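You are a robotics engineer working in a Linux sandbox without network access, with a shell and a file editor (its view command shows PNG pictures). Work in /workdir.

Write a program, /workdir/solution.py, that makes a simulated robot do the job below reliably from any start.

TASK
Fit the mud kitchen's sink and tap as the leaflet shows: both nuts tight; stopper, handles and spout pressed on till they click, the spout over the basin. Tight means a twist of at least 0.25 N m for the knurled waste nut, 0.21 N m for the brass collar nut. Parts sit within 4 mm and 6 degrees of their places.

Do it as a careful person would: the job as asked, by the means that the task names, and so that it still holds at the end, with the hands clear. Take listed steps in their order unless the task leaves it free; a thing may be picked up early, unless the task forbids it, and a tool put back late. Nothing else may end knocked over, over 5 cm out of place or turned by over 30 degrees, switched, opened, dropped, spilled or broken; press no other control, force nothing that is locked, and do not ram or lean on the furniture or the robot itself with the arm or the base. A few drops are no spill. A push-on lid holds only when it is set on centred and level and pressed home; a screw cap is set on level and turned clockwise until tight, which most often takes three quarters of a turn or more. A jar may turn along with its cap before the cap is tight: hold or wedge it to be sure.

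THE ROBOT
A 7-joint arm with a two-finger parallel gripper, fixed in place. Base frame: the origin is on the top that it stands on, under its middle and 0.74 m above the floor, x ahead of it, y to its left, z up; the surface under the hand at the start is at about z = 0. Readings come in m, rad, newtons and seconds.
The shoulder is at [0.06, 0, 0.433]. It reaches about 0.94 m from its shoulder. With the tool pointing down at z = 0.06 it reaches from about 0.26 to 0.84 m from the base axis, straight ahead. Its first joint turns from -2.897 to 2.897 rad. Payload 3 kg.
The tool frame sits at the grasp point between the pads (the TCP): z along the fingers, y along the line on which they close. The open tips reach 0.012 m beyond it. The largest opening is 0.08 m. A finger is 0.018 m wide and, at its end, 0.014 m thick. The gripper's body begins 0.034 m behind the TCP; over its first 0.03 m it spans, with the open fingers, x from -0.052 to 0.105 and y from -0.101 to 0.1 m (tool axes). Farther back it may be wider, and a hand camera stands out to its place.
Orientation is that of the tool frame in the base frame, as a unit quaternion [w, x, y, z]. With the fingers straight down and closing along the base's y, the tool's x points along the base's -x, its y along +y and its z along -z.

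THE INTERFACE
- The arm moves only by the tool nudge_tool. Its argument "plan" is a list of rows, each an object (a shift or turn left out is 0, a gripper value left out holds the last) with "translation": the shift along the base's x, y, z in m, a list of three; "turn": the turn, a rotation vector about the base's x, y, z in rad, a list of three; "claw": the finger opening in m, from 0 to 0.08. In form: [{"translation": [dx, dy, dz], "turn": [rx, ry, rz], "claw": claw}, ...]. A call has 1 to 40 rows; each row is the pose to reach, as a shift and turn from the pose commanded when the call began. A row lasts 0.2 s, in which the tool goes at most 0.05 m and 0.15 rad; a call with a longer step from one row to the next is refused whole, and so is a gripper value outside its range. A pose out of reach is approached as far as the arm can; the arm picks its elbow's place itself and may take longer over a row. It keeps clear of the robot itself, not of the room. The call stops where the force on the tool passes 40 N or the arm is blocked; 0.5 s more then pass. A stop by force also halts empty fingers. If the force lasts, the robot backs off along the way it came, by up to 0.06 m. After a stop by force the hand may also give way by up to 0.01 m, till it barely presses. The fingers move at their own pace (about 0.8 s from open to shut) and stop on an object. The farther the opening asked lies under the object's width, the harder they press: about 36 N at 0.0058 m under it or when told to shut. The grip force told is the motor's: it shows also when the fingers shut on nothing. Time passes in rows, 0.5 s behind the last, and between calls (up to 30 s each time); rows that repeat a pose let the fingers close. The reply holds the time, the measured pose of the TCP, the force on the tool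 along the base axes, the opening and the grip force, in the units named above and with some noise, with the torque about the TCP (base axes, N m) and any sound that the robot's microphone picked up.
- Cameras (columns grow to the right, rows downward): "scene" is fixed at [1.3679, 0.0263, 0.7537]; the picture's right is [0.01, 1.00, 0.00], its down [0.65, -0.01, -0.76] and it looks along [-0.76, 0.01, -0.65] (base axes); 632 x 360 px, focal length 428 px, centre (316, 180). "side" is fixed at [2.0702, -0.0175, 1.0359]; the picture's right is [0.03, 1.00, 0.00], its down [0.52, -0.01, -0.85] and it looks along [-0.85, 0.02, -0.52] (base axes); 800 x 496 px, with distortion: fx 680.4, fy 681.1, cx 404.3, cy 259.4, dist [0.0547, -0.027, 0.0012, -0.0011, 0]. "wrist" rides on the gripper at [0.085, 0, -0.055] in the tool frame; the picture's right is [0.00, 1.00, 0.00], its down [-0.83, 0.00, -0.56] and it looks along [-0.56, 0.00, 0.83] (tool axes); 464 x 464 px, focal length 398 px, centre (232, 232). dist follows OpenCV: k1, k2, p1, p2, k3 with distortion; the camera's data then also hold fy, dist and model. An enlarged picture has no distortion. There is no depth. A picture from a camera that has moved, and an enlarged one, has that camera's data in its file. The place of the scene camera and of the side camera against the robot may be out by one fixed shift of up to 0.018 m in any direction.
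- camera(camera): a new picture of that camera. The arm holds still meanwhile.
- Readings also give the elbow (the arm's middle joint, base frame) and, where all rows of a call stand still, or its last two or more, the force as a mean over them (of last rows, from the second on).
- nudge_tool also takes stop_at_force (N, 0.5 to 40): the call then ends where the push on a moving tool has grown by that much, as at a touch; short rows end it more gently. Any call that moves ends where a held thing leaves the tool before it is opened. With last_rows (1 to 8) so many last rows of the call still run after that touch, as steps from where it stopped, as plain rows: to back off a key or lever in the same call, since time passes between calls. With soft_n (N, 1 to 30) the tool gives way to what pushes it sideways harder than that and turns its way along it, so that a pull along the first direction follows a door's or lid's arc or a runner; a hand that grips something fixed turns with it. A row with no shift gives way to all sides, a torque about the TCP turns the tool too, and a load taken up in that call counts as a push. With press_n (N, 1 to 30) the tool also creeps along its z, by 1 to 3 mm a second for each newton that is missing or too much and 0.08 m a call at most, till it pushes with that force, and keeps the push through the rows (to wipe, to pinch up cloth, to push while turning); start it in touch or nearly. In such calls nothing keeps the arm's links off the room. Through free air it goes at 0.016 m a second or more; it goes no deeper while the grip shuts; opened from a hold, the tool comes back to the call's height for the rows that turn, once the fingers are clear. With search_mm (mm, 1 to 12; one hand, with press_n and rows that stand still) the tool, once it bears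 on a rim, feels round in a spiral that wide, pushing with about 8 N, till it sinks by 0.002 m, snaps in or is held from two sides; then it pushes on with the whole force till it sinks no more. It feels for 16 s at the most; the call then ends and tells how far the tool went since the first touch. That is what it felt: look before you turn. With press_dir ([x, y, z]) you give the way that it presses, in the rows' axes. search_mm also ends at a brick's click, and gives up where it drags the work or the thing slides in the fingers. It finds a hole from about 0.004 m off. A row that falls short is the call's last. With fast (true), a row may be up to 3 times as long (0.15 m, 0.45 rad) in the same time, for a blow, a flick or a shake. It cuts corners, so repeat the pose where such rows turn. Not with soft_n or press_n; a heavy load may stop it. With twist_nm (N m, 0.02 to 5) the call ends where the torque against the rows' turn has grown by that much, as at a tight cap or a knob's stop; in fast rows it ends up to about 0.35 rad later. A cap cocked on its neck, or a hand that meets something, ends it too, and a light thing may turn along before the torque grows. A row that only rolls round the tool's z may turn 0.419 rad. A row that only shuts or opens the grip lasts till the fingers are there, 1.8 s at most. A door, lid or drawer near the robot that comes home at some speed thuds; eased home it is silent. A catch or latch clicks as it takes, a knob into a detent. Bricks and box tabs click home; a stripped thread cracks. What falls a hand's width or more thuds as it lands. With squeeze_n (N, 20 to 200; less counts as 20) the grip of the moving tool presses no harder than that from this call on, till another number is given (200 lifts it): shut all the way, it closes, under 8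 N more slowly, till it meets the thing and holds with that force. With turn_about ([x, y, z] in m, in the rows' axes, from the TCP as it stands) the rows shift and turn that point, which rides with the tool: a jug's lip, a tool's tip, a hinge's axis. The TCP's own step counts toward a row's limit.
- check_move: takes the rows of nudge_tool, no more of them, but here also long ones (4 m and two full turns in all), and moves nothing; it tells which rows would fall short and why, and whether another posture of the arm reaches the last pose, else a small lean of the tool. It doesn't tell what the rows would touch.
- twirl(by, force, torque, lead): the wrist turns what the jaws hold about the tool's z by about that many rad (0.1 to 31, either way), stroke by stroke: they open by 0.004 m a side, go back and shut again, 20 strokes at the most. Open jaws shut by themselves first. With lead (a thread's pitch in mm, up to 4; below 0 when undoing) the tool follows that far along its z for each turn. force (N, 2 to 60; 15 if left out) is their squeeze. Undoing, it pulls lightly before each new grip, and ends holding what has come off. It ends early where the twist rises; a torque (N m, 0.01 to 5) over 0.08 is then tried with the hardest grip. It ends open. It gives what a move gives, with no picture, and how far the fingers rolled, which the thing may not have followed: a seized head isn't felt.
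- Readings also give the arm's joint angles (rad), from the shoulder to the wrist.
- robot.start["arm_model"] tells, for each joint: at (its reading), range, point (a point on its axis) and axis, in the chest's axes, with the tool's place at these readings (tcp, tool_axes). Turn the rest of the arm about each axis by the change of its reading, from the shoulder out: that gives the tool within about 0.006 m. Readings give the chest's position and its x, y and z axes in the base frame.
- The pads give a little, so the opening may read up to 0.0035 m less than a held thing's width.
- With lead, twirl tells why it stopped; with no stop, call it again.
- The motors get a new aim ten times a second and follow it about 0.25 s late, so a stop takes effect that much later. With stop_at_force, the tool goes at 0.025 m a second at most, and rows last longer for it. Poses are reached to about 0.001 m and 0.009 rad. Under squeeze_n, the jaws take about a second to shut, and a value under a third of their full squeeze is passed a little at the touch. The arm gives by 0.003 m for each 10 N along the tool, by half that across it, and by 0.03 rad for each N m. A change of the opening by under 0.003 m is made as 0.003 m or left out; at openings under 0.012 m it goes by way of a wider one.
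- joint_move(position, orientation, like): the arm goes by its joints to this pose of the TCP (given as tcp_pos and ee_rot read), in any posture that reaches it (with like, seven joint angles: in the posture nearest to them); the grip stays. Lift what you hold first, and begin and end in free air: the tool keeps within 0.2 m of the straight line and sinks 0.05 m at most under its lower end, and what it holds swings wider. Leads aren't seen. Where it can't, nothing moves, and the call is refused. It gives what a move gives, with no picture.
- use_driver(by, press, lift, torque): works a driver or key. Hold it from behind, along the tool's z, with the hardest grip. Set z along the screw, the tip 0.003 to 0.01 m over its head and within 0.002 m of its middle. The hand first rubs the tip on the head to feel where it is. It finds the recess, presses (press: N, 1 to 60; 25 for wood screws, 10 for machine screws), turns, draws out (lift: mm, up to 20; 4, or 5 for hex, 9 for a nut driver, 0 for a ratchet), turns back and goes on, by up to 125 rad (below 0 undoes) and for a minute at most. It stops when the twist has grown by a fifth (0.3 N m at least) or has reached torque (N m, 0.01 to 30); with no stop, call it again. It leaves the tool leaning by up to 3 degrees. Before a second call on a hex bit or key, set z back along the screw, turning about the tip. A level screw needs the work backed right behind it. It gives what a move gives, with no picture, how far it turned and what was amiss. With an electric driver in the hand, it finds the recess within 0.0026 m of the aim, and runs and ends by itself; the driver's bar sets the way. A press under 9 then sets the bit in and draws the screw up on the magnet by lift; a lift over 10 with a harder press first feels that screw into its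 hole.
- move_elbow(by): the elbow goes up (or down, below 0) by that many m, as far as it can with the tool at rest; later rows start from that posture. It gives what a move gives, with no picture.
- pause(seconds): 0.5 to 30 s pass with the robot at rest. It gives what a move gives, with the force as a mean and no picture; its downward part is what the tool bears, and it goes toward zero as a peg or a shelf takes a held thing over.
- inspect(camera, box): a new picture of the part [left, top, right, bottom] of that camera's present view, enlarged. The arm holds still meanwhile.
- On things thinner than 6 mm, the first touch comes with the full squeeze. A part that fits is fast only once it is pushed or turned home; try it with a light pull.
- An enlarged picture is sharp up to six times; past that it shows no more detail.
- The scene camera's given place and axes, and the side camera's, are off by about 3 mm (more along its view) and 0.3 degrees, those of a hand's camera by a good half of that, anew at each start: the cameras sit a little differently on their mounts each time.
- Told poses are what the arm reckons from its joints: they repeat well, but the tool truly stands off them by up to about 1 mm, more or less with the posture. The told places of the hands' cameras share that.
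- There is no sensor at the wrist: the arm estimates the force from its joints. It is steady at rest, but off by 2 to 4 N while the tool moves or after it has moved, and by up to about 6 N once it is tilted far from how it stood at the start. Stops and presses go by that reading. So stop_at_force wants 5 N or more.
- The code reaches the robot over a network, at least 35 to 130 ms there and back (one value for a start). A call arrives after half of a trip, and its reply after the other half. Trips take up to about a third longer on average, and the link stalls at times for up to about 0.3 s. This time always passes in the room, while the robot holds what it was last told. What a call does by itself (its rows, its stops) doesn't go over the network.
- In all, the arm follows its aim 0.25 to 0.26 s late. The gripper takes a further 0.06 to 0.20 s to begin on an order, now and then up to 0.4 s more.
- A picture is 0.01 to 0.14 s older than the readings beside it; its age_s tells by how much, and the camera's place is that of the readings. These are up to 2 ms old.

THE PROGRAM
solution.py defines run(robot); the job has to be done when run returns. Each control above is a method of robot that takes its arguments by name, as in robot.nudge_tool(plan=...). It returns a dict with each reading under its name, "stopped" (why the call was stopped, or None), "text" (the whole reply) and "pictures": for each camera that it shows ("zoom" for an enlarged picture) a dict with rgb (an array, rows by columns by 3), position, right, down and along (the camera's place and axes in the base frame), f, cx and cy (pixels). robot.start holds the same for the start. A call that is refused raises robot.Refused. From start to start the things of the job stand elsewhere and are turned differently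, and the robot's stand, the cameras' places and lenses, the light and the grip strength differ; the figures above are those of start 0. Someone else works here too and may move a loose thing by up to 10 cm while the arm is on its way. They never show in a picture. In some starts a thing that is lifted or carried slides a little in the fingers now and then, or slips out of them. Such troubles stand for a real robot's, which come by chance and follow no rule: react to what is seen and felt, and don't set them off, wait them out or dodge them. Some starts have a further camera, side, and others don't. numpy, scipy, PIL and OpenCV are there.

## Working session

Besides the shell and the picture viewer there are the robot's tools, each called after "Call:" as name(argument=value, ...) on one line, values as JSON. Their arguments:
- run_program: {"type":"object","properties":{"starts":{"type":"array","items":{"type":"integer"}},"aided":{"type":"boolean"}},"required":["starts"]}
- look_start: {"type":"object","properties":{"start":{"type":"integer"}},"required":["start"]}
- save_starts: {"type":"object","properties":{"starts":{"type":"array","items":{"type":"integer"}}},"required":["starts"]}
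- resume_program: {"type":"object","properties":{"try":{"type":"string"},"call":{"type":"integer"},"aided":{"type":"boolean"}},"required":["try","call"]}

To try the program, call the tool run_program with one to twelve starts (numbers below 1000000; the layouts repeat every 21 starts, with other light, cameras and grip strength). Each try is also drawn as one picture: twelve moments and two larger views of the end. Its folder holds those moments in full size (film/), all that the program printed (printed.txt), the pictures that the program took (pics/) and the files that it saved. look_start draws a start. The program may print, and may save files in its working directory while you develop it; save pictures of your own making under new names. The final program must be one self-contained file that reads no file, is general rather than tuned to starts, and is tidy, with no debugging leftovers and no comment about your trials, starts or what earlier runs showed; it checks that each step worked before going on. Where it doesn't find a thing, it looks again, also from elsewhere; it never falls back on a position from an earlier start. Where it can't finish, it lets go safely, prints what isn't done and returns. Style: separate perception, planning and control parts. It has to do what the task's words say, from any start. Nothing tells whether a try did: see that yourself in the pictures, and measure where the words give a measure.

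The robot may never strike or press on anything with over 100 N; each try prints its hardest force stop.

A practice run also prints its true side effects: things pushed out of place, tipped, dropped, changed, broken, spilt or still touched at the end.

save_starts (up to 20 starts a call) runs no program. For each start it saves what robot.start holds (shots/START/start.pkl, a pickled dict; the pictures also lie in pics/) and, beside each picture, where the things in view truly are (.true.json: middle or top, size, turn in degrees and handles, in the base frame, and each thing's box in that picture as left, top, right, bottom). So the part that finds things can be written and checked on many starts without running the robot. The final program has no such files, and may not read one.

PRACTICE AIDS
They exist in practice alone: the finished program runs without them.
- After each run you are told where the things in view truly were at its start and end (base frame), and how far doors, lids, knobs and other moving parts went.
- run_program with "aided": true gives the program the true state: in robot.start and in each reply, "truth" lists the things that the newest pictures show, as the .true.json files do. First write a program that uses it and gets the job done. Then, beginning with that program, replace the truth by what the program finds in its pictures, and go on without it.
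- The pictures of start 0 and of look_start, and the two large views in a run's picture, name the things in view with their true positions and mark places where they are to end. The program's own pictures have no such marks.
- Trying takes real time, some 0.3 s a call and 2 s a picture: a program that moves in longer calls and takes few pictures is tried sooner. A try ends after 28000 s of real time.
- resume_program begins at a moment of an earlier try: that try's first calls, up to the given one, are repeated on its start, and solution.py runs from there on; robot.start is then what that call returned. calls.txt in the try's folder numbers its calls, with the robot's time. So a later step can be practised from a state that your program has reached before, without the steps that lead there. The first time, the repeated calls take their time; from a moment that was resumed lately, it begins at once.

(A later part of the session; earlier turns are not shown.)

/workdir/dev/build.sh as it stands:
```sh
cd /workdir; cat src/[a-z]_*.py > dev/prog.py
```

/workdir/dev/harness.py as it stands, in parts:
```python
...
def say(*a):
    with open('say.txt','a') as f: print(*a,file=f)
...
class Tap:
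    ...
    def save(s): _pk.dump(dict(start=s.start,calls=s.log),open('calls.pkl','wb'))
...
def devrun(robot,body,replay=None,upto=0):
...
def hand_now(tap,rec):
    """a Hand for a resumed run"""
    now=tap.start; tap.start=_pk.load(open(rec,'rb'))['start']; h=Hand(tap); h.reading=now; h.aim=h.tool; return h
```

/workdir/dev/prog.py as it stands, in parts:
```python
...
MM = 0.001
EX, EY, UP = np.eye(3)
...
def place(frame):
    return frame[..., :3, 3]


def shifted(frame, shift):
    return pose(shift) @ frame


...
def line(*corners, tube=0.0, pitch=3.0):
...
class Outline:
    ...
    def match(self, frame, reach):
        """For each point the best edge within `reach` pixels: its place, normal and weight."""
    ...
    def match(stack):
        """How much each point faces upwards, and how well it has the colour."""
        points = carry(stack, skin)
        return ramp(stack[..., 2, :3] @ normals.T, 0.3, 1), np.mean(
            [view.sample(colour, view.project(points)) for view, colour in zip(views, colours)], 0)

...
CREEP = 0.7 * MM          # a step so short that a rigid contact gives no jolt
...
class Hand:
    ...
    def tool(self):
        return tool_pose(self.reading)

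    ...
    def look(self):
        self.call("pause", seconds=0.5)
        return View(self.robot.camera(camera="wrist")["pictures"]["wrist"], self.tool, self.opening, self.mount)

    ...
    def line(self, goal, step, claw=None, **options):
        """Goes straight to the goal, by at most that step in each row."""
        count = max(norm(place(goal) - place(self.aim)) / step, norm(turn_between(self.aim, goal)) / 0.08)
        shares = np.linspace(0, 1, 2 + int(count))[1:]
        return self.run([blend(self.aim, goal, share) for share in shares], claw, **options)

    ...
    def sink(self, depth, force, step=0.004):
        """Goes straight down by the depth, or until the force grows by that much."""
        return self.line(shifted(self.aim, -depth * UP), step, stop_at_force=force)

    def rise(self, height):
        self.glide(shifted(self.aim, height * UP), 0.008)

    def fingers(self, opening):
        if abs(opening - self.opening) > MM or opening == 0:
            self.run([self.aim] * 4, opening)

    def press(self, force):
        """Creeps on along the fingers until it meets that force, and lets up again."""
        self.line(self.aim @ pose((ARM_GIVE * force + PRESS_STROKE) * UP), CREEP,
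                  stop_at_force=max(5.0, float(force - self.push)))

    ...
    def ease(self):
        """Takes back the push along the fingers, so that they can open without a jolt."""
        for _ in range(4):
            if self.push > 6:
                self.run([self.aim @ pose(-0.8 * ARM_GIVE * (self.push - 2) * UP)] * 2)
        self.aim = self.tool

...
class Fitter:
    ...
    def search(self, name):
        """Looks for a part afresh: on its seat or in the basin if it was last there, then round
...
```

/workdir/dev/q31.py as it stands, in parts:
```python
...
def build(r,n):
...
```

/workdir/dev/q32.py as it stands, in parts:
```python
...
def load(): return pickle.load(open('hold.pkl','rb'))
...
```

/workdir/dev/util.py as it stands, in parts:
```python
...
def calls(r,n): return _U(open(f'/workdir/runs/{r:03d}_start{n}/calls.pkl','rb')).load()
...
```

```bash
cd /workdir; ls runs/075_start15/pics | head -40; python - <<'EOF'
import pickle, numpy as np
from PIL import Image, ImageDraw
d=pickle.load(open('runs/075_start15/calls.pkl','rb'))
ims=[]
for n in (87,103,112,116,129,134,139,143,156):
    r=d['calls'][n-1][2]; im=Image.fromarray(r['pictures']['wrist']['rgb']); ImageDraw.Draw(im).text((5,5),str(n),fill=(255,255,0)); ims.append(im)
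W=Image.new('RGB',(464*3,464*3))
for i,im in enumerate(ims): W.paste(im,(464*(i%3),464*(i//3)))
W.save('v.png')
EOF
```

```text
000_scene.json
000_scene.png
000_side.json
000_side.png
000_wrist.json
000_wrist.png
005_wrist.json
005_wrist.png
010_wrist.json
010_wrist.png
014_wrist.json
014_wrist.png
018_wrist.json
018_wrist.png
021_wrist.json
021_wrist.png
025_wrist.json
025_wrist.png
029_wrist.json
029_wrist.png
032_wrist.json
032_wrist.png
037_wrist.json
037_wrist.png
044_wrist.json
044_wrist.png
049_wrist.json
049_wrist.png
054_wrist.json
054_wrist.png
059_wrist.json
059_wrist.png
073_wrist.json
073_wrist.png
079_wrist.json
079_wrist.png
084_wrist.json
084_wrist.png
089_wrist.json
089_wrist.png
```

View /workdir/v.png

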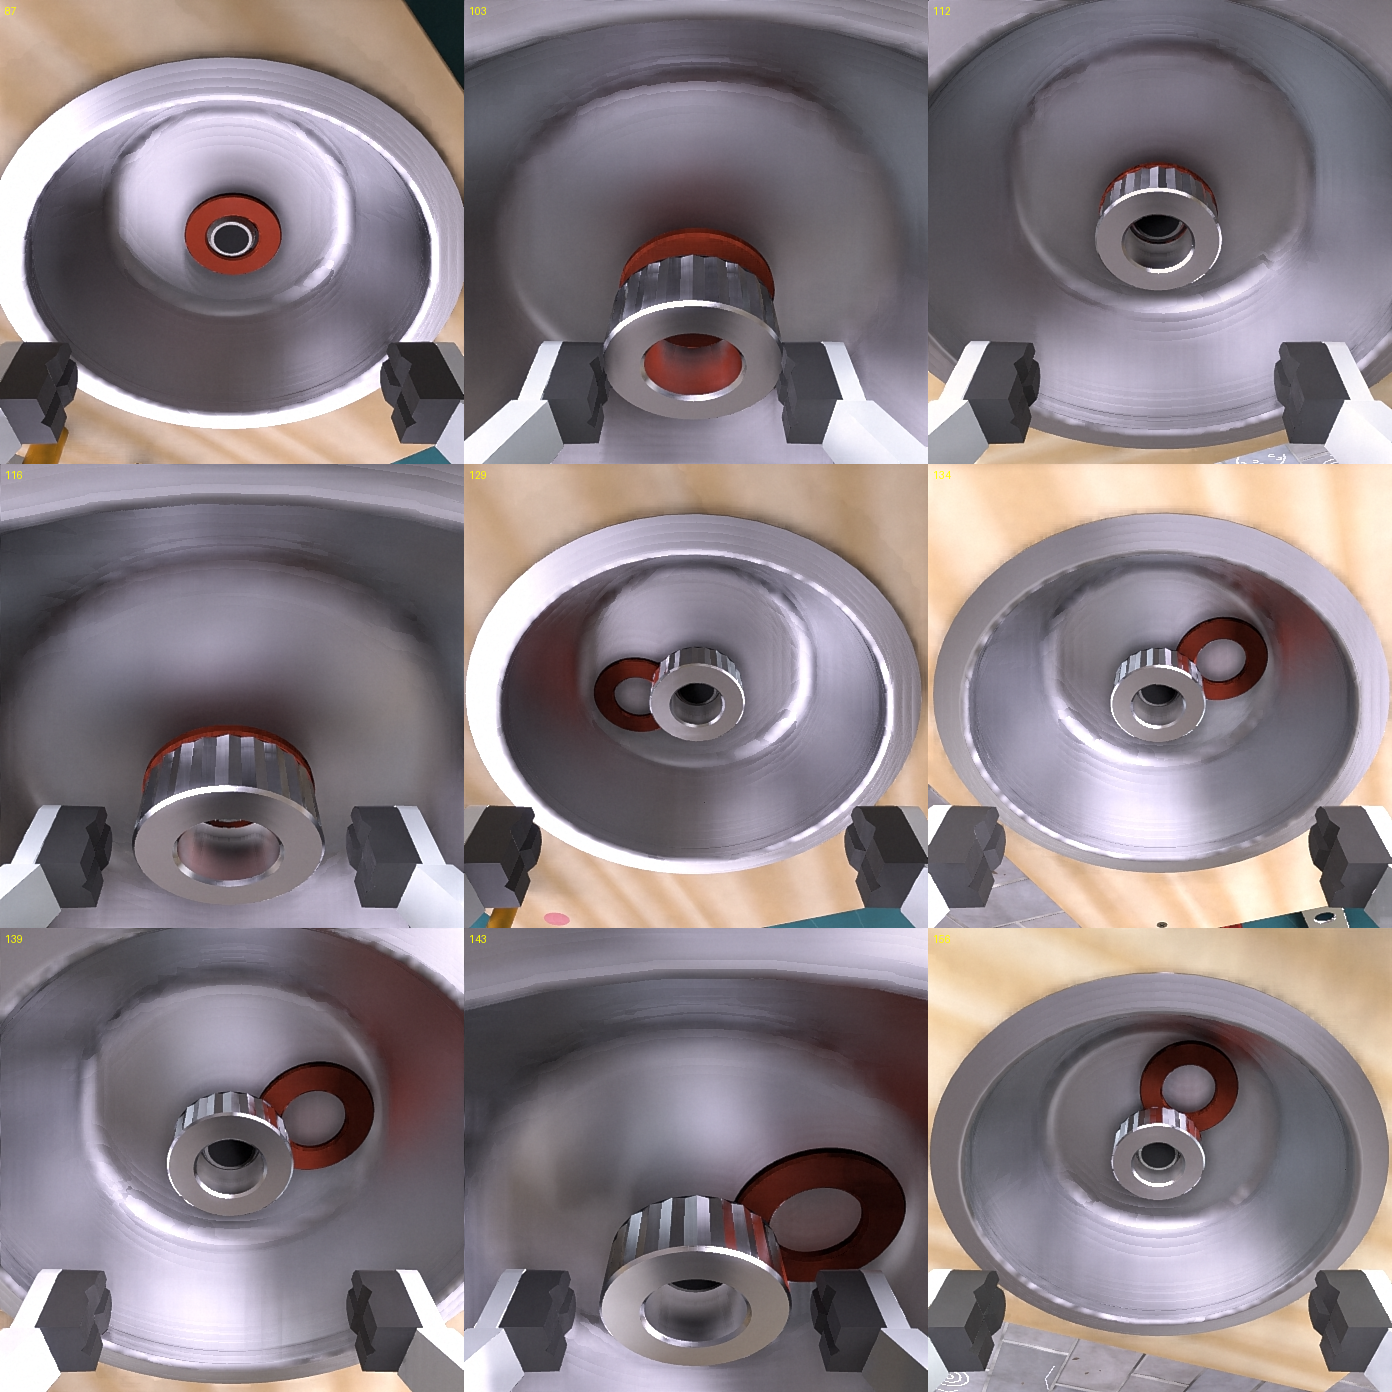

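```bash
cd /workdir; python - <<'EOF'
import glob,re
for f in sorted(glob.glob('runs/0[5-7]*/say.txt')):
    t=open(f).read()
    if '===== waste nut' not in t or '===== seal' not in t: continue
    s=t.split('===== seal')[1].split('===== waste nut')[0]
    w=t.split('===== waste nut')[1].split('=====')[0]
    m=re.findall(r'inspect seal \[\s*(\S+)\s+(\S+)\s+(\S+?)\s*\]',s)
    out=[]
    L=w.split('\n'); after=False
    for l in L:
        if 'set on waste nut' in l: out.append('on%.1f'%float(l.split()[6])); after=True
        mm=re.match(r'\s+(\d+) (\w+) (\d+) (\{.*\})?\s*t\d+ \[\s*(\S+)\s+(\S+)\s+(\S+?)\s*\] F \[(.*?)\] w (\S+)',l)
        if mm and after:
            opt=mm.group(4) or ''
            sf=re.search(r"stop_at_force': (?:np.float64\()?([\d.]+)",opt)
            if mm.group(2)=='twirl': out.append('T%s:%s%s'%(re.search(r'rolled: ([\d.]+)',l).group(1)[:4] if 'rolled' in l else '?',mm.group(7),'!F' if 'limit' in l else ''))
            elif (sf and 18<float(sf.group(1))<28 and int(mm.group(3))>12) or 'press_n' in opt: out.append('P%s%s'%(mm.group(7),'s' if 'stopped' in l else ''))
        if l.startswith('#') and 'fitted' not in l: out.append('['+l[6:30]+']')
    print(f[5:-8].ljust(12),(m[-1][1:] if m else None),' '.join(out))
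EOF
```

```text
051_start12  ('0.008', '0.022') on51.9 P68.1 P68.1 T18.1:65.1
051_start18  ('0.007', '0.005') on50.1 P65.5 P65.5 T18.7:65.5
051_start2   ('0.009', '0.011') on52.0 P65.8 P65.8 T18.9:63.1
052_start0   ('0.011', '0.069') [waste nut is no longer w] on50.1 P65.9 P65.9 T19.2:63.2
052_start4   ('0.009', '0.042') on50.7 P65.7 P65.7 T18.7:64.3
053_start5   ('0.008', '0.029') [waste nut is no longer w] [ped; trying again] [waste nut is not in the ] on50.8 P65.8 P65.8 T14.8:63.7 T3.99:63.4
053_start9   ('0.003', '0.051') [ped; trying again] [waste nut is not in the ] on48.5 P65.4 P65.4 T18.5:62.9 T0.19:62.8
054_start1   ('0.008', '0.006') on50.8 P68.9 P68.9 T18.6:65.8
054_start10  ('0.009', '0.037') on51.2 P66.8 P66.8 T17.8:63.6 T0.71:63.5
054_start11  ('0.001', '0.053') on47.6 P66. P66. T8.72:64.2!F [waste nut is not tight; ] P63.9 P63.9 T7.15:63.4!F [waste nut is not tight; ] P63.5s P63.5 T2.53:63.5
054_start14  ('0.007', '0.037') on47.5 P65.8 P65.9 T9.07:64.!F [waste nut is not tight; ] P64. P64. T1.57:63.2!F [waste nut is not tight; ] P66. P66. T8.09:64.1
054_start16  ('0.007', '0.034') on47.5 P67.6 P67.7 T16.0:64.3!F [waste nut is not tight; ] P64.2s P64. T0.0:63.9!F [waste nut is not tight; ] P66.9s P66.9 T2.40:66.6
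054_start17  ('0.008', '0.032') [waste nut is no longer w] on50.8 P65.8 P65.8 T19.4:64.3 T0.01:64.6
054_start19  ('0.008', '0.013') on50.6 P65.6 P65.6 T18.9:63.
054_start2   ('0.009', '0.018') on51.4 P65.6 P65.6 T19.2:63.2
054_start3   ('0.009', '0.009') [ve was stopped: stopped ] [waste nut is not in the ] on51.5 P68.3 P68.3 T17.9:63.3 T3.7:63.3 T0.01:63.1
054_start6   ('0.009', '0.042') on50.6 P67.5 P67.5 T19.4:63.6 T0.03:63.3
054_start7   ('0.01', '0.004') on51.7 P65.4 P65.4 T8.90:63.6!F [waste nut is not tight; ] P63.6 P63.6 T10.1:63.3!F [waste nut is not tight; ] P63.s P63.8s T1.04:63.3
054_start8   ('0.006', '0.013') on49.4 P63.7 P62.9 T16.5:62.9 T1.86:63.6
055_start0   ('0.008', '0.012') on50.5 P67.2 T3.00:64.3 T14.6:63.2 T1.1:64.8
055_start10  ('0.007', '0.029') on50.4 P69.s T3.00:65.2 T15.0:63.4
055_start11  ('0.007', '0.014') [waste nut is no longer w] on50.9 P67.9 T0.0:63.2!F [waste nut is not tight; ] P66.1s T3.00:65.6 T16.6:63.7 T0.01:66.
055_start12  ('0.009', '0.03') on52.7 P68.6 T3.00:68.3 T16.6:65.5 T0.01:65.3
055_start13  ('0.009', '0.004') on51.2 P68.6s T3.00:64.5 T16.5:63.8 T0.01:64.8
055_start14  ('0.01', '0.009') on52.5 P69.2s T3.00:64.2 T13.0:63.6 T3.33:64.7
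055_start16  ('0.009', '0.029') on51.9 P69.s T3.00:63.8 T8.02:63.8!F [waste nut is not tight; ] T3.00:65. T4.22:64.8
055_start3   ('0.007', '0.013') on49.0 P69.2s T3.00:68.7 T15.8:65.7
055_start4   ('0.007', '0.035') on50.9 P65.7 T3.00:63.1!F [waste nut is not tight; ] P64.9s T3.00:64.9 T13.0:64.5 T1.06:66.1
055_start5   ('0.007', '0.006') on50.4 P65.8s T3.00:64.7 T14.1:63.7 T2.54:63.
055_start7   ('0.007', '0.008') on49.9 P65.8 T3.00:64.7 T7.85:64.5!F [waste nut is not tight; ] T3.00:65.2 T7.50:64.3
055_start9   ('0.002', '0.004') on47.8 P65.7s T3.00:62.7 T15.9:63.1
057_start1   ('0.009', '0.002') on51.4 P68.4s P68.4 T3.00:63.5 T15.5:63.7
057_start10  ('0.008', '0.007') on51.6 P68.6 P68.6 T3.00:67.3 T15.8:64.
057_start11  ('0.009', '0.049') on50.6 P66. P66. T3.00:63.2 T16.3:63.4
057_start15  ('0.003', '0.043') [ve was stopped: stopped ] [waste nut is not in the ] on48.0 P68.5s P68.5 T3.00:64.3 T16.8:63.6 T0.01:67.6
057_start16  ('0.002', '0.024') on47.6 P69.s P69. T3.00:64.9 T9.94:63.3!F [waste nut is not tight; ] T3.00:63.6 T3.17:65.5
057_start17  ('0.009', '0.03') on51.4 P69.7s P68.8 T3.00:63.5 T15.8:65.3
057_start19  ('0.007', '0.018') on50.3 P69.9s P69.8 T3.00:66.4 T16.4:64.2 T0.01:67.7
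057_start2   ('0.009', '0.011') on52.8 P68.5 P68.5 T3.00:62.8 T16.6:63.8 T6.00:67.2
057_start4   ('0.008', '0.006') on49.6 P69.s P68.9 T3.00:64.7 T16.6:65.6 T0.0:66.3
057_start7   ('0.009', '0.008') on50.3 P67.3 P67.3 T3.00:66.6 T16.5:62.9 T0.01:67.6
057_start8   ('0.008', '0.009') on50.8 P65.9 P65.9 T3.00:64.9 T16.8:65.3 T1.46:68.1
060_start21  ('0.009', '0.037') on50.4 P66.9 P66.8 T3.00:63.4!F [waste nut is not tight; ] P65.5s P65.5 T3.00:64.8 T10.0:65.2 T2.23:66.6
060_start22  ('0.009', '0.001') on50.6 P65.9 P65.9 T3.00:63. T10.0:64.4 T7.52:68.3
060_start23  ('0.004', '0.04') on48.6 P66.2s P66.1 T3.00:63.5!F [waste nut is not tight; ] P66.4s P66.4 T3.00:66.1 T6.98:65.!F [waste nut is not tight; ] T3.00:65.9 T10.0:69. T0.01:68.8
060_start24  ('0.008', '0.032') on50.6 P65.7 P65.7 T3.00:65.9 T10.0:63.3 T7.10:65.7
060_start25  ('0.007', '0.015') on50.4 P68.7s P68.7 T3.00:65. T10.0:64.1 T8.57:67.5 T0.01:67.4
060_start26  ('0.008', '0.004') on50.4 P66.5 P66.5 T3.00:62.9 T10.0:64.1 T5.09:65.2
060_start27  ('0.009', '0.042') on51.0 P66.5s P66.3 T3.00:62.6 T10.0:62.9 T7.99:64.7
060_start28  ('0.009', '0.021') on52.2 P67.8 P67.8 T3.00:62.8!F [waste nut is not tight; ] P67.2s P67.2 T3.00:67.5 T10.0:65.3 T3.31:65.3
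060_start29  ('0.009', '0.003') on50.6 P68.s P68. T3.00:67.3 T10.0:64.9 T5.34:67.2
060_start31  ('0.008', '0.043') on51.8 P67.8 P67.8 T3.00:66.9 T10.0:66. T5.98:67.8
060_start32  ('0.008', '0.038') on52.0 P66.5 P66.5 T3.00:65.9 T10.0:65.3 T5.84:65.8
065_start33  ('0.008', '0.016') on49.6 P66.5s T3.00:67.7 T10.0:65.1 T5.44:66.2
065_start34  ('0.008', '0.013') on50.8 P71.4s T3.00:72.3 T10.0:69.6 T10.0:65.7 T0.0:66.9
065_start35  ('0.', '0.017') on47.8 P67.9s T3.00:68.8 T10.0:66.3 T6.58:67.2
065_start36  ('0.007', '0.152') on45.3 T3.00:66.9 T10.0:64.5 T10.0:64.7 T4.24:65.8 T5.89:67.4
065_start37  ('0.01', '0.009') on51.4 P68.4s T3.00:68.4 T10.0:65.4 T5.62:66.6
065_start38  ('0.008', '0.004') on49.9 P66.s T3.00:67.2 T10.0:65.1 T9.65:64.6
065_start39  ('0.009', '0.037') [waste nut is no longer w] on52.0 P65.6 T3.00:65.7 T10.0:64.1 T6.47:67.1
065_start40  ('0.007', '0.104') on50.8 P66.1 T3.00:65.9 T10.0:64.1 T8.69:65.9 T1.41:66.3
065_start42  ('0.007', '0.004') [ve was stopped: stopped ] [waste nut is not in the ] on49.9 P66.2s T3.00:69.6 T10.0:67.9 T8.23:66.
065_start43  ('0.008', '0.017') on50.0 P65.9s T3.00:67.3 T10.0:65. T9.93:66.2
065_start44  ('0.008', '0.026') on50.1 P66.3 T3.00:67.4 T10.0:64.5 T8.97:64.7
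065_start45  ('0.008', '0.002') on50.1 P65.7 T3.00:66.1 T10.0:64.4 T8.67:64.
068_start46  ('0.007', '0.003') on49.1 P66.1 T3.00:65. T10.0:63.9 T7.41:66.8
068_start47  ('0.009', '0.018') on50.3 P67.8s T3.00:69. T10.0:66.2 T9.79:66.9
068_start48  ('0.007', '0.106') on51.7 P66.2 T3.00:65.8 T10.0:64.9 T5.98:66.8
068_start49  ('0.009', '0.021') on48.0 P65.7 T3.00:65.2 T10.0:66.6 T5.95:65.7
068_start50  ('0.007', '0.008') on50.1 P67.7 T3.00:66.9 T10.0:65.6 T5.69:67.
068_start51  ('0.008', '0.018') on47.1 T3.00:66.4 T10.0:64.6 T6.98:65.3
068_start52  ('0.007', '0.084') on51.6 P67.7 T3.00:66.3 T10.0:64.7 T6.09:65.3
068_start53  ('0.007', '0.013') on50.2 P67.2 T3.00:66.5 T10.0:66.3 T6.68:65.1
068_start54  ('0.007', '0.01') on49.9 P69.1s T3.00:69. T10.0:66.5 T8.44:64.6
068_start55  ('0.009', '0.064') on50.7 P68.2s T3.00:68.3 T10.0:66.1 T8.20:65.7
068_start56  ('0.007', '0.247') on48.1 P68.8s T3.00:70.7 T10.0:69.6 T6.80:67.9
068_start57  ('0.008', '0.003') on50.9 P67.6 T3.00:67. T10.0:64. T5.76:65.6
073_start20  ('0.008', '0.022') on50.0 P68.2s T3.00:68. T10.0:67.5 T7.81:66.4
075_start15  ('0.007', '0.022') on51.1 P66.5s T3.00:67.1 T9.25:70.7!F [waste nut is not tight; ] P68.3s T3.00:69.4 T10.0:67.6 T7.61:66.4
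075_start20  ('0.009', '0.015') on50.0 P68.8s T3.00:69.2 T10.0:65.9 T8.81:65.
075_start25  ('0.01', '0.004') on52.6 P69.1s T3.00:69.8 T10.0:68.3 T6.52:68.1
075_start8   ('0.005', '0.075') on48.6 P67.2s T3.00:68.6 T10.0:66.4 T9.79:66.6
```

```bash
cd /workdir; cat > solution.py <<'EOF'
import numpy as np
def run(robot):
    print(robot.start["text"][:700])
    robot.camera(camera="wrist")
    robot.nudge_tool(plan=[{"claw": 0.066}] * 5)
    robot.camera(camera="wrist")
    robot.nudge_tool(plan=[{"translation": [0, 0, 0.01 * k]} for k in range(1, 5)])
    robot.camera(camera="wrist")
EOF
```

```text
(no output)
```

Call:
resume_program(try="075_start15", call=120)

```text
start 15: the program ran to its end; ended at 234 s after 5 calls; force stops 0; side effects: none; picture: runs/076_start15/film.png
truly, at the start (base frame, m): small steel basin middle [0.881, -0.267, 0.031], turned 146.0 degrees; red waste seal middle [0.627, -0.355, 0.018], turned 140.0 degrees; black tap gasket middle [0.297, 0.131, 0.023], turned 143.0 degrees; chrome tap bridge middle [0.359, 0.197, 0.01], turned 136.0 degrees; knurled waste nut middle [0.689, -0.424, 0.009], turned 153.0 degrees; black sink stopper middle [0.71, -0.333, 0.015], turned 129.0 degrees; brass collar nut middle [0.515, 0.252, 0.007], turned 133.0 degrees; red tap handle middle [0.441, 0.261, 0.013], turned 138.0 degrees; blue tap handle middle [0.298, 0.31, 0.013], turned 149.0 degrees; swan neck spout middle [0.22, 0.127, 0.069], turned 54.0 degrees; leaflet middle [0.33, -0.233, 0.133], turned 132.0 degrees; ribbed seal rest middle [0.627, -0.355, 0.008], turned 140.0 degrees; tap parts board middle [0.268, 0.126, 0.015], turned 143.0 degrees
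truly, at the end (base frame, m): small steel basin middle [0.624, -0.01, 0.067], turned 174.0 degrees; red waste seal middle [0.634, -0.007, 0.049], turned 158.0 degrees; black tap gasket middle [0.297, 0.131, 0.023], turned 143.0 degrees; chrome tap bridge middle [0.359, 0.197, 0.01], turned 136.0 degrees; knurled waste nut middle [0.636, -0.006, 0.06], turned -113.0 degrees; black sink stopper middle [0.71, -0.333, 0.015], turned 129.0 degrees; brass collar nut middle [0.515, 0.252, 0.007], turned 133.0 degrees; red tap handle middle [0.441, 0.261, 0.013], turned 138.0 degrees; blue tap handle middle [0.298, 0.31, 0.013], turned 149.0 degrees; swan neck spout middle [0.22, 0.127, 0.069], turned 54.0 degrees; ribbed seal rest middle [0.627, -0.355, 0.008], turned 146.0 degrees; leaflet middle [0.33, -0.233, 0.133], turned 132.0 degrees; tap parts board middle [0.268, 0.126, 0.015], turned 143.0 degrees
clock: 229.6
tcp_pos: [0.6254, -0.0114, 0.0678]
ee_rot: [0.001, -0.131, 0.991, 0.0]
wrist_force: [-1.3, 0.1, -1.0]
moment: [0.01, -0.25, -0.08]
gripper_width: 0.0444
grasp_force: 29.3
joint angles: [-0.148, 0.745, 0.105, 2.066, -0.211, 0.339, -0.136]
elbow: [0.3331, -0.0321, 0.61]
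joints allow a turn about the tool's z of: [2.967, -4.014]
chest position: [0.0001, 0.0001, 0.433]
chest axes: [[1.0, 0.0, 0.0], [0.0, 1.0, 0.0], [0.0, 0.0, 1.0]]
```

Call:
resume_program(try="075_start15", call=121)

```text
start 15: the program ran to its end; ended at 250 s after 5 calls; force stops 0; side effects: none; picture: runs/077_start15/film.png
truly, at the start (base frame, m): small steel basin middle [0.881, -0.267, 0.031], turned 146.0 degrees; red waste seal middle [0.627, -0.355, 0.018], turned 140.0 degrees; black tap gasket middle [0.297, 0.131, 0.023], turned 143.0 degrees; chrome tap bridge middle [0.359, 0.197, 0.01], turned 136.0 degrees; knurled waste nut middle [0.689, -0.424, 0.009], turned 153.0 degrees; black sink stopper middle [0.71, -0.333, 0.015], turned 129.0 degrees; brass collar nut middle [0.515, 0.252, 0.007], turned 133.0 degrees; red tap handle middle [0.441, 0.261, 0.013], turned 138.0 degrees; blue tap handle middle [0.298, 0.31, 0.013], turned 149.0 degrees; swan neck spout middle [0.22, 0.127, 0.069], turned 54.0 degrees; leaflet middle [0.33, -0.233, 0.133], turned 132.0 degrees; ribbed seal rest middle [0.627, -0.355, 0.008], turned 140.0 degrees; tap parts board middle [0.268, 0.126, 0.015], turned 143.0 degrees
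truly, at the end (base frame, m): small steel basin middle [0.624, -0.01, 0.067], turned 174.0 degrees; red waste seal middle [0.644, -0.03, 0.049], turned 91.0 degrees; black tap gasket middle [0.297, 0.131, 0.023], turned 143.0 degrees; chrome tap bridge middle [0.359, 0.197, 0.01], turned 136.0 degrees; knurled waste nut middle [0.617, -0.006, 0.058], turned 62.0 degrees; black sink stopper middle [0.71, -0.333, 0.015], turned 129.0 degrees; brass collar nut middle [0.515, 0.252, 0.007], turned 133.0 degrees; red tap handle middle [0.441, 0.261, 0.013], turned 138.0 degrees; blue tap handle middle [0.298, 0.31, 0.013], turned 149.0 degrees; swan neck spout middle [0.22, 0.127, 0.069], turned 54.0 degrees; ribbed seal rest middle [0.627, -0.355, 0.008], turned 146.0 degrees; leaflet middle [0.33, -0.233, 0.133], turned 132.0 degrees; tap parts board middle [0.268, 0.126, 0.015], turned 143.0 degrees
clock: 246.6
tcp_pos: [0.6257, -0.0106, 0.0672]
ee_rot: [0.002, 0.32, 0.948, -0.001]
wrist_force: [-1.0, -0.2, -0.1]
mean force: [-1.02, -0.27, -0.08]
moment: [-0.09, -0.28, -0.02]
gripper_width: 0.067
grasp_force: 0.0
joint angles: [0.061, 0.744, -0.065, 2.068, 0.129, 0.332, 0.543]
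elbow: [0.3339, 0.0109, 0.6101]
chest position: [0.0001, 0.0001, 0.433]
chest axes: [[1.0, 0.0, 0.0], [0.0, 1.0, 0.0], [0.0, 0.0, 1.0]]
fingers rolled: 3.002
strokes: 3
```

```bash
cd /workdir; cp dev/final.py solution.py; python - <<'EOF'
import glob
from PIL import Image, ImageDraw
ds=sorted(glob.glob('runs/*'))[-2:]
W=Image.new('RGB',(464*3,464*2))
for j,d in enumerate(ds):
    fs=sorted(glob.glob(d+'/pics/*wrist.png'))[-3:]
    print(d,fs)
    for i,f in enumerate(fs): W.paste(Image.open(f).convert('RGB').resize((464,464)),(464*i,464*j))
W.save('v.png')
EOF
```

```text
runs/076_start15 ['runs/076_start15/pics/146_wrist.png', 'runs/076_start15/pics/148_wrist.png', 'runs/076_start15/pics/150_wrist.png']
runs/077_start15 ['runs/077_start15/pics/149_wrist.png', 'runs/077_start15/pics/151_wrist.png', 'runs/077_start15/pics/153_wrist.png']
```

View /workdir/v.png

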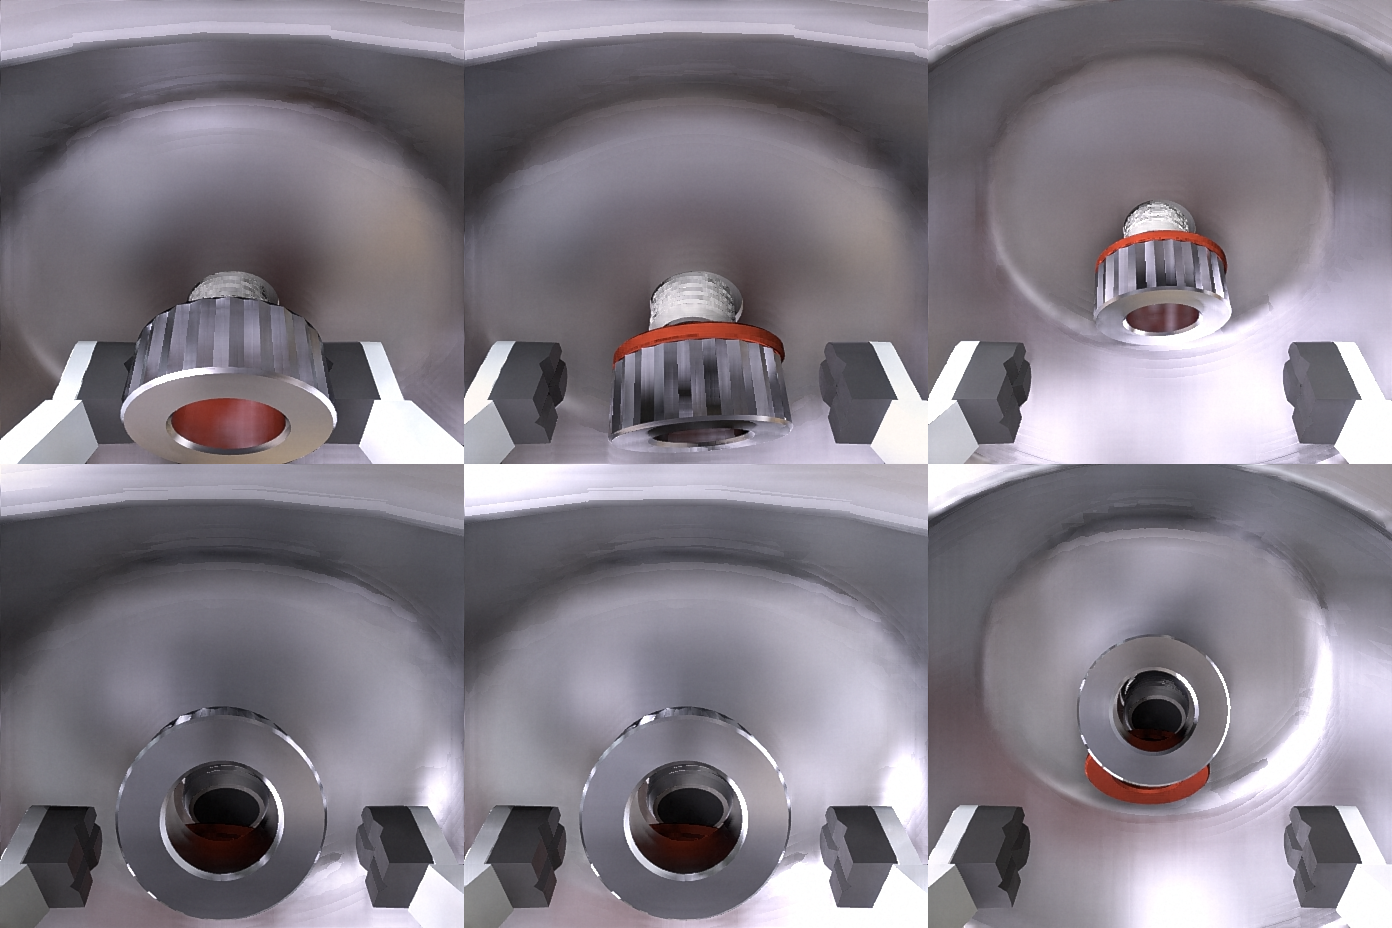

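```bash
cd /workdir; cat > dev/e17.py <<'EOF'
def body(tap):
    h=hand_now(tap,REC); c=np.array(CENTRE)*MM
    def at(off,z):
        t=h.aim.copy(); t[:3,3]=np.r_[c,z*MM]-off*MM*t[:3,0]*(1,1,0); return t
    z0=h.tool[2,3]/MM
    if MODE=='old':
        h.fingers(0); h.aim=h.tool; h.line(at(OFF,z0),0.001,stop_at_force=15); h.press(26); h.ease(); h.rise(2*MM)
    if MODE=='low':
        h.line(at(0,z0-4),0.002); h.fingers(0); h.aim=h.tool; h.line(at(OFF,z0-4),0.001,stop_at_force=15)
        h.line(shifted(h.aim,-0.009*UP),CREEP,stop_at_force=26); h.ease(); h.rise(2*MM)
    if MODE=='flat':
        h.line(at(OFF,z0+14),0.004); h.fingers(0.024); h.sink(0.008,7,0.002); h.press(26); h.ease(); h.rise(4*MM)
    say('tcp',place(h.tool)/MM)
    h.fingers(0.062); h.rise(0.04); h.look()
def run(robot):
    devrun(robot,body)
    import builtins; builtins.print(''.join(l[:110]+'\n' for l in open('say.txt').read().split('\n')[-9:-4]))
EOF
cat > dev/mk17.sh <<'EOF'
cd /workdir; sh dev/build.sh; (cat dev/prog.py dev/harness.py; echo "REC='/workdir/runs/$1/calls.pkl'; CENTRE=$2; MODE='$3'; OFF=$4"; cat dev/e17.py) > solution.py
EOF
sh dev/mk17.sh 075_start15 "(625.0,-11.2)" old 0
```

```text
(no output)
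```

Call:
resume_program(try="075_start15", call=116)

```text
start 15: the program ran to its end; ended at 234 s after 8 calls; force stops 0; side effects: none; picture: runs/078_start15/film.png
truly, at the start (base frame, m): small steel basin middle [0.881, -0.267, 0.031], turned 146.0 degrees; red waste seal middle [0.627, -0.355, 0.018], turned 140.0 degrees; black tap gasket middle [0.297, 0.131, 0.023], turned 143.0 degrees; chrome tap bridge middle [0.359, 0.197, 0.01], turned 136.0 degrees; knurled waste nut middle [0.689, -0.424, 0.009], turned 153.0 degrees; black sink stopper middle [0.71, -0.333, 0.015], turned 129.0 degrees; brass collar nut middle [0.515, 0.252, 0.007], turned 133.0 degrees; red tap handle middle [0.441, 0.261, 0.013], turned 138.0 degrees; blue tap handle middle [0.298, 0.31, 0.013], turned 149.0 degrees; swan neck spout middle [0.22, 0.127, 0.069], turned 54.0 degrees; leaflet middle [0.33, -0.233, 0.133], turned 132.0 degrees; ribbed seal rest middle [0.627, -0.355, 0.008], turned 140.0 degrees; tap parts board middle [0.268, 0.126, 0.015], turned 143.0 degrees
truly, at the end (base frame, m): small steel basin middle [0.624, -0.01, 0.067], turned 174.0 degrees; red waste seal middle [0.624, -0.012, 0.043], turned 157.0 degrees; black tap gasket middle [0.297, 0.131, 0.023], turned 143.0 degrees; chrome tap bridge middle [0.359, 0.197, 0.01], turned 136.0 degrees; knurled waste nut middle [0.625, -0.011, 0.056], turned -120.0 degrees; black sink stopper middle [0.71, -0.333, 0.015], turned 129.0 degrees; brass collar nut middle [0.515, 0.252, 0.007], turned 133.0 degrees; red tap handle middle [0.441, 0.261, 0.013], turned 138.0 degrees; blue tap handle middle [0.298, 0.31, 0.013], turned 149.0 degrees; swan neck spout middle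 [0.22, 0.127, 0.069], turned 54.0 degrees; ribbed seal rest middle [0.627, -0.355, 0.008], turned 146.0 degrees; leaflet middle [0.33, -0.233, 0.133], turned 132.0 degrees; tap parts board middle [0.268, 0.126, 0.015], turned 143.0 degrees
   1 nudge 4  t223 [624.5 -11.   71.8] F [-1.6, -0.1, 0.9] w 0.044 q3 0.11 q5 -0.21
   2 nudge 1 {'stop_at_force': 15} t224 [625.5 -11.1  71.9] F [-2.3, -0.4, 1.3] w 0.044 q3 0.11 q5 -0.21
   3 nudge 20 {'stop_at_force': 24.713836349589492} t228 [625.2 -11.3  68.4] F [-1.6, -0.1, 0.7] w 0.044 q3 0.
   4 nudge 1  t229 [625.3 -11.1  70.6] F [-1.4, -0.3, -0.5] w 0.044 q3 0.11 q5 -0.21
tcp [625.3 -11.1  70.6]
```

```bash
cd /workdir; sh dev/mk17.sh 075_start15 "(625.0,-11.2)" old 1.5
```

```text
(no output)
```

Call:
resume_program(try="075_start15", call=116)

```text
start 15: the program ran to its end; ended at 236 s after 10 calls; force stops 0; side effects: none; picture: runs/079_start15/film.png
truly, at the start (base frame, m): small steel basin middle [0.881, -0.267, 0.031], turned 146.0 degrees; red waste seal middle [0.627, -0.355, 0.018], turned 140.0 degrees; black tap gasket middle [0.297, 0.131, 0.023], turned 143.0 degrees; chrome tap bridge middle [0.359, 0.197, 0.01], turned 136.0 degrees; knurled waste nut middle [0.689, -0.424, 0.009], turned 153.0 degrees; black sink stopper middle [0.71, -0.333, 0.015], turned 129.0 degrees; brass collar nut middle [0.515, 0.252, 0.007], turned 133.0 degrees; red tap handle middle [0.441, 0.261, 0.013], turned 138.0 degrees; blue tap handle middle [0.298, 0.31, 0.013], turned 149.0 degrees; swan neck spout middle [0.22, 0.127, 0.069], turned 54.0 degrees; leaflet middle [0.33, -0.233, 0.133], turned 132.0 degrees; ribbed seal rest middle [0.627, -0.355, 0.008], turned 140.0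 degrees; tap parts board middle [0.268, 0.126, 0.015], turned 143.0 degrees
truly, at the end (base frame, m): small steel basin middle [0.624, -0.01, 0.067], turned 174.0 degrees; red waste seal middle [0.625, -0.011, 0.045], turned 157.0 degrees; black tap gasket middle [0.297, 0.131, 0.023], turned 143.0 degrees; chrome tap bridge middle [0.359, 0.197, 0.01], turned 136.0 degrees; knurled waste nut middle [0.625, -0.011, 0.056], turned -120.0 degrees; black sink stopper middle [0.71, -0.333, 0.015], turned 129.0 degrees; brass collar nut middle [0.515, 0.252, 0.007], turned 133.0 degrees; red tap handle middle [0.441, 0.261, 0.013], turned 138.0 degrees; blue tap handle middle [0.298, 0.31, 0.013], turned 149.0 degrees; swan neck spout middle [0.22, 0.127, 0.069], turned 54.0 degrees; ribbed seal rest middle [0.627, -0.355, 0.008], turned 146.0 degrees; leaflet middle [0.33, -0.233, 0.133], turned 132.0 degrees; tap parts board middle [0.268, 0.126, 0.015], turned 143.0 degrees
   3 nudge 20 {'stop_at_force': 24.910517966019064} t228 [627.1 -10.6  67.7] F [-8.8, 0.5, 22.6] w 0.044 q3 0.
   4 nudge 2  t229 [627.1 -10.6  67.7] F [-4.3, 0.5, 13.1] w 0.044 q3 0.10 q5 -0.21
   5 nudge 2  t230 [627.1 -10.6  67.7] F [-0.8, 0.4, 5.8] w 0.044 q3 0.10 q5 -0.21
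   6 nudge 1  t231 [627.1 -10.6  67.7] F [1.9, 0.4, 1.0] w 0.044 q3 0.10 q5 -0.21
tcp [627.1 -10.6  67.7]
```

```bash
cd /workdir; sh dev/mk17.sh 075_start15 "(625.0,-11.2)" flat 1.5
```

```text
(no output)
```

Call:
resume_program(try="075_start15", call=116)

```text
start 15: the program ran to its end; ended at 236 s after 9 calls; force stops 0; side effects: none; picture: runs/080_start15/film.png
truly, at the start (base frame, m): small steel basin middle [0.881, -0.267, 0.031], turned 146.0 degrees; red waste seal middle [0.627, -0.355, 0.018], turned 140.0 degrees; black tap gasket middle [0.297, 0.131, 0.023], turned 143.0 degrees; chrome tap bridge middle [0.359, 0.197, 0.01], turned 136.0 degrees; knurled waste nut middle [0.689, -0.424, 0.009], turned 153.0 degrees; black sink stopper middle [0.71, -0.333, 0.015], turned 129.0 degrees; brass collar nut middle [0.515, 0.252, 0.007], turned 133.0 degrees; red tap handle middle [0.441, 0.261, 0.013], turned 138.0 degrees; blue tap handle middle [0.298, 0.31, 0.013], turned 149.0 degrees; swan neck spout middle [0.22, 0.127, 0.069], turned 54.0 degrees; leaflet middle [0.33, -0.233, 0.133], turned 132.0 degrees; ribbed seal rest middle [0.627, -0.355, 0.008], turned 140.0 degrees; tap parts board middle [0.268, 0.126, 0.015], turned 143.0 degrees
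truly, at the end (base frame, m): small steel basin middle [0.624, -0.01, 0.067], turned 174.0 degrees; red waste seal middle [0.626, -0.011, 0.045], turned 157.0 degrees; black tap gasket middle [0.297, 0.131, 0.023], turned 143.0 degrees; chrome tap bridge middle [0.359, 0.197, 0.01], turned 136.0 degrees; knurled waste nut middle [0.625, -0.011, 0.056], turned -120.0 degrees; black sink stopper middle [0.71, -0.333, 0.015], turned 129.0 degrees; brass collar nut middle [0.515, 0.252, 0.007], turned 133.0 degrees; red tap handle middle [0.441, 0.261, 0.013], turned 138.0 degrees; blue tap handle middle [0.298, 0.31, 0.013], turned 149.0 degrees; swan neck spout middle [0.22, 0.127, 0.069], turned 54.0 degrees; ribbed seal rest middle [0.627, -0.355, 0.008], turned 146.0 degrees; leaflet middle [0.33, -0.233, 0.133], turned 132.0 degrees; tap parts board middle [0.268, 0.126, 0.015], turned 143.0 degrees
   2 nudge 4  t224 [626.5 -10.6  86. ] F [-1.7, -0.4, -1.0] w 0.0237 q3 0.12 q5 -0.20
   3 nudge 4 {'stop_at_force': 7} t226 [626.7 -10.5  81.1] F [-1.9, -0.6, 0.4] w 0.0237 q3 0.11 q5 -0.20 stopp
   4 nudge 20 {'stop_at_force': 25.611785026985213} t230 [626.9 -10.8  78. ] F [-1.5, 0.0, 2.5] w 0.0237 q3 0.
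   5 nudge 1  t231 [626.6 -10.7  81.5] F [-0.8, -0.4, -0.1] w 0.0237 q3 0.11 q5 -0.20
tcp [626.6 -10.7  81.5]
```

```bash
cd /workdir; cp dev/final.py solution.py
```

```text
(no output)
```

```bash
cd /workdir; python - <<'EOF'
s=open('dev/e17.py').read()
s=s.replace("    say('tcp'","""    if MODE=='offflat':
        h.fingers(0); h.aim=h.tool; h.line(at(0,z0+1.5),0.001); h.line(at(OFF,z0+1.5),0.001); h.line(at(OFF,z0),0.001); h.fingers(0.062)
        h.line(at(OFF,z0+14),0.004); h.fingers(0.024); h.sink(0.008,7,0.002); h.press(26); h.ease(); h.rise(4*MM)
    say('tcp'""")
open('dev/e17.py','w').write(s)
EOF
sh dev/mk17.sh 075_start15 "(625.0,-11.2)" old 3
```

```text
(no output)
```

Call:
resume_program(try="075_start15", call=116)

```text
start 15: the program ran to its end; ended at 232 s after 6 calls; force stops 1, the hardest at 40 N; side effects: sk waste is still touched; picture: runs/081_start15/film.png
truly, at the start (base frame, m): small steel basin middle [0.881, -0.267, 0.031], turned 146.0 degrees; red waste seal middle [0.627, -0.355, 0.018], turned 140.0 degrees; black tap gasket middle [0.297, 0.131, 0.023], turned 143.0 degrees; chrome tap bridge middle [0.359, 0.197, 0.01], turned 136.0 degrees; knurled waste nut middle [0.689, -0.424, 0.009], turned 153.0 degrees; black sink stopper middle [0.71, -0.333, 0.015], turned 129.0 degrees; brass collar nut middle [0.515, 0.252, 0.007], turned 133.0 degrees; red tap handle middle [0.441, 0.261, 0.013], turned 138.0 degrees; blue tap handle middle [0.298, 0.31, 0.013], turned 149.0 degrees; swan neck spout middle [0.22, 0.127, 0.069], turned 54.0 degrees; leaflet middle [0.33, -0.233, 0.133], turned 132.0 degrees; ribbed seal rest middle [0.627, -0.355, 0.008], turned 140.0 degrees; tap parts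 board middle [0.268, 0.126, 0.015], turned 143.0 degrees
truly, at the end (base frame, m): small steel basin middle [0.624, -0.01, 0.067], turned 174.0 degrees; red waste seal middle [0.625, -0.011, 0.046], turned 158.0 degrees; black tap gasket middle [0.297, 0.131, 0.023], turned 143.0 degrees; chrome tap bridge middle [0.359, 0.197, 0.01], turned 136.0 degrees; knurled waste nut middle [0.624, -0.012, 0.059], turned -109.0 degrees; black sink stopper middle [0.71, -0.333, 0.015], turned 129.0 degrees; brass collar nut middle [0.515, 0.252, 0.007], turned 133.0 degrees; red tap handle middle [0.441, 0.261, 0.013], turned 138.0 degrees; blue tap handle middle [0.298, 0.31, 0.013], turned 149.0 degrees; swan neck spout middle [0.22, 0.127, 0.069], turned 54.0 degrees; ribbed seal rest middle [0.627, -0.355, 0.008], turned 146.0 degrees; leaflet middle [0.33, -0.233, 0.133], turned 132.0 degrees; tap parts board middle [0.268, 0.126, 0.015], turned 143.0 degrees
  File "solution.py", line 1632, in rise
    self.glide(shifted(self.aim, height * UP), 0.008)
    ~~~~~~~~~~^^^^^^^^^^^^^^^^^^^^^^^^^^^^^^^^^^^^^^^
  File "solution.py", line 1586, in glide
    raise Trouble(f"a move was stopped: {stopped}")
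```

```bash
cd /workdir; sh dev/mk17.sh 075_start15 "(625.0,-11.2)" offflat 3
```

```text
(no output)
```

Call:
resume_program(try="075_start15", call=116)

```text
start 15: the program ran to its end; ended at 242 s after 14 calls; force stops 0; side effects: none; picture: runs/082_start15/film.png
truly, at the start (base frame, m): small steel basin middle [0.881, -0.267, 0.031], turned 146.0 degrees; red waste seal middle [0.627, -0.355, 0.018], turned 140.0 degrees; black tap gasket middle [0.297, 0.131, 0.023], turned 143.0 degrees; chrome tap bridge middle [0.359, 0.197, 0.01], turned 136.0 degrees; knurled waste nut middle [0.689, -0.424, 0.009], turned 153.0 degrees; black sink stopper middle [0.71, -0.333, 0.015], turned 129.0 degrees; brass collar nut middle [0.515, 0.252, 0.007], turned 133.0 degrees; red tap handle middle [0.441, 0.261, 0.013], turned 138.0 degrees; blue tap handle middle [0.298, 0.31, 0.013], turned 149.0 degrees; swan neck spout middle [0.22, 0.127, 0.069], turned 54.0 degrees; leaflet middle [0.33, -0.233, 0.133], turned 132.0 degrees; ribbed seal rest middle [0.627, -0.355, 0.008], turned 140.0 degrees; tap parts board middle [0.268, 0.126, 0.015], turned 143.0 degrees
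truly, at the end (base frame, m): small steel basin middle [0.624, -0.01, 0.067], turned 174.0 degrees; red waste seal middle [0.625, -0.011, 0.047], turned 157.0 degrees; black tap gasket middle [0.297, 0.131, 0.023], turned 143.0 degrees; chrome tap bridge middle [0.359, 0.197, 0.01], turned 136.0 degrees; knurled waste nut middle [0.628, -0.01, 0.058], turned -120.0 degrees; black sink stopper middle [0.71, -0.333, 0.015], turned 129.0 degrees; brass collar nut middle [0.515, 0.252, 0.007], turned 133.0 degrees; red tap handle middle [0.441, 0.261, 0.013], turned 138.0 degrees; blue tap handle middle [0.298, 0.31, 0.013], turned 149.0 degrees; swan neck spout middle [0.22, 0.127, 0.069], turned 54.0 degrees; ribbed seal rest middle [0.627, -0.355, 0.008], turned 146.0 degrees; leaflet middle [0.33, -0.233, 0.133], turned 132.0 degrees; tap parts board middle [0.268, 0.126, 0.015], turned 143.0 degrees
   7 nudge 4  t231 [627.9  -9.8  85.7] F [-0.6, -0.2, -1.6] w 0.0241 q3 0.12 q5 -0.20
   8 nudge 4 {'stop_at_force': 7} t232 [628. -10.  81.] F [-0.9, 0.2, 0.8] w 0.0241 q3 0.11 q5 -0.20 stopped i
   9 nudge 20 {'stop_at_force': 25.20521250416562} t237 [628.1 -10.1  80. ] F [-2.3, 0.3, 1.7] w 0.0241 q3 0.1
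   10 nudge 1  t238 [627.6  -9.9  84.5] F [-1.2, 0.1, -0.5] w 0.0241 q3 0.11 q5 -0.20
tcp [627.6  -9.9  84.5]
```

```bash
cd /workdir; sh dev/mk17.sh 075_start15 "(625.0,-11.2)" old 0.7
```

```text
(no output)
```

Call:
resume_program(try="075_start15", call=116)

```text
start 15: the program ran to its end; ended at 234 s after 8 calls; force stops 0; side effects: none; picture: runs/083_start15/film.png
truly, at the start (base frame, m): small steel basin middle [0.881, -0.267, 0.031], turned 146.0 degrees; red waste seal middle [0.627, -0.355, 0.018], turned 140.0 degrees; black tap gasket middle [0.297, 0.131, 0.023], turned 143.0 degrees; chrome tap bridge middle [0.359, 0.197, 0.01], turned 136.0 degrees; knurled waste nut middle [0.689, -0.424, 0.009], turned 153.0 degrees; black sink stopper middle [0.71, -0.333, 0.015], turned 129.0 degrees; brass collar nut middle [0.515, 0.252, 0.007], turned 133.0 degrees; red tap handle middle [0.441, 0.261, 0.013], turned 138.0 degrees; blue tap handle middle [0.298, 0.31, 0.013], turned 149.0 degrees; swan neck spout middle [0.22, 0.127, 0.069], turned 54.0 degrees; leaflet middle [0.33, -0.233, 0.133], turned 132.0 degrees; ribbed seal rest middle [0.627, -0.355, 0.008], turned 140.0 degrees; tap parts board middle [0.268, 0.126, 0.015], turned 143.0 degrees
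truly, at the end (base frame, m): small steel basin middle [0.624, -0.01, 0.067], turned 174.0 degrees; red waste seal middle [0.624, -0.012, 0.043], turned 157.0 degrees; black tap gasket middle [0.297, 0.131, 0.023], turned 143.0 degrees; chrome tap bridge middle [0.359, 0.197, 0.01], turned 136.0 degrees; knurled waste nut middle [0.625, -0.011, 0.056], turned -120.0 degrees; black sink stopper middle [0.71, -0.333, 0.015], turned 129.0 degrees; brass collar nut middle [0.515, 0.252, 0.007], turned 133.0 degrees; red tap handle middle [0.441, 0.261, 0.013], turned 138.0 degrees; blue tap handle middle [0.298, 0.31, 0.013], turned 149.0 degrees; swan neck spout middle [0.22, 0.127, 0.069], turned 54.0 degrees; ribbed seal rest middle [0.627, -0.355, 0.008], turned 146.0 degrees; leaflet middle [0.33, -0.233, 0.133], turned 132.0 degrees; tap parts board middle [0.268, 0.126, 0.015], turned 143.0 degrees
   1 nudge 4  t223 [624.6 -11.3  72. ] F [-1.6, -0.1, 0.9] w 0.044 q3 0.11 q5 -0.21
   2 nudge 2 {'stop_at_force': 15} t224 [625.4 -10.9  71.8] F [-1.8, -0.2, 0.6] w 0.044 q3 0.11 q5 -0.21
   3 nudge 20 {'stop_at_force': 25.4108789483323} t228 [625.2 -11.1  67.9] F [-0.7, 0.8, 1.1] w 0.044 q3 0.10 
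   4 nudge 1  t229 [625.5 -11.1  69.7] F [-1.6, 0.3, -0.2] w 0.044 q3 0.10 q5 -0.21
tcp [625.5 -11.1  69.7]
```

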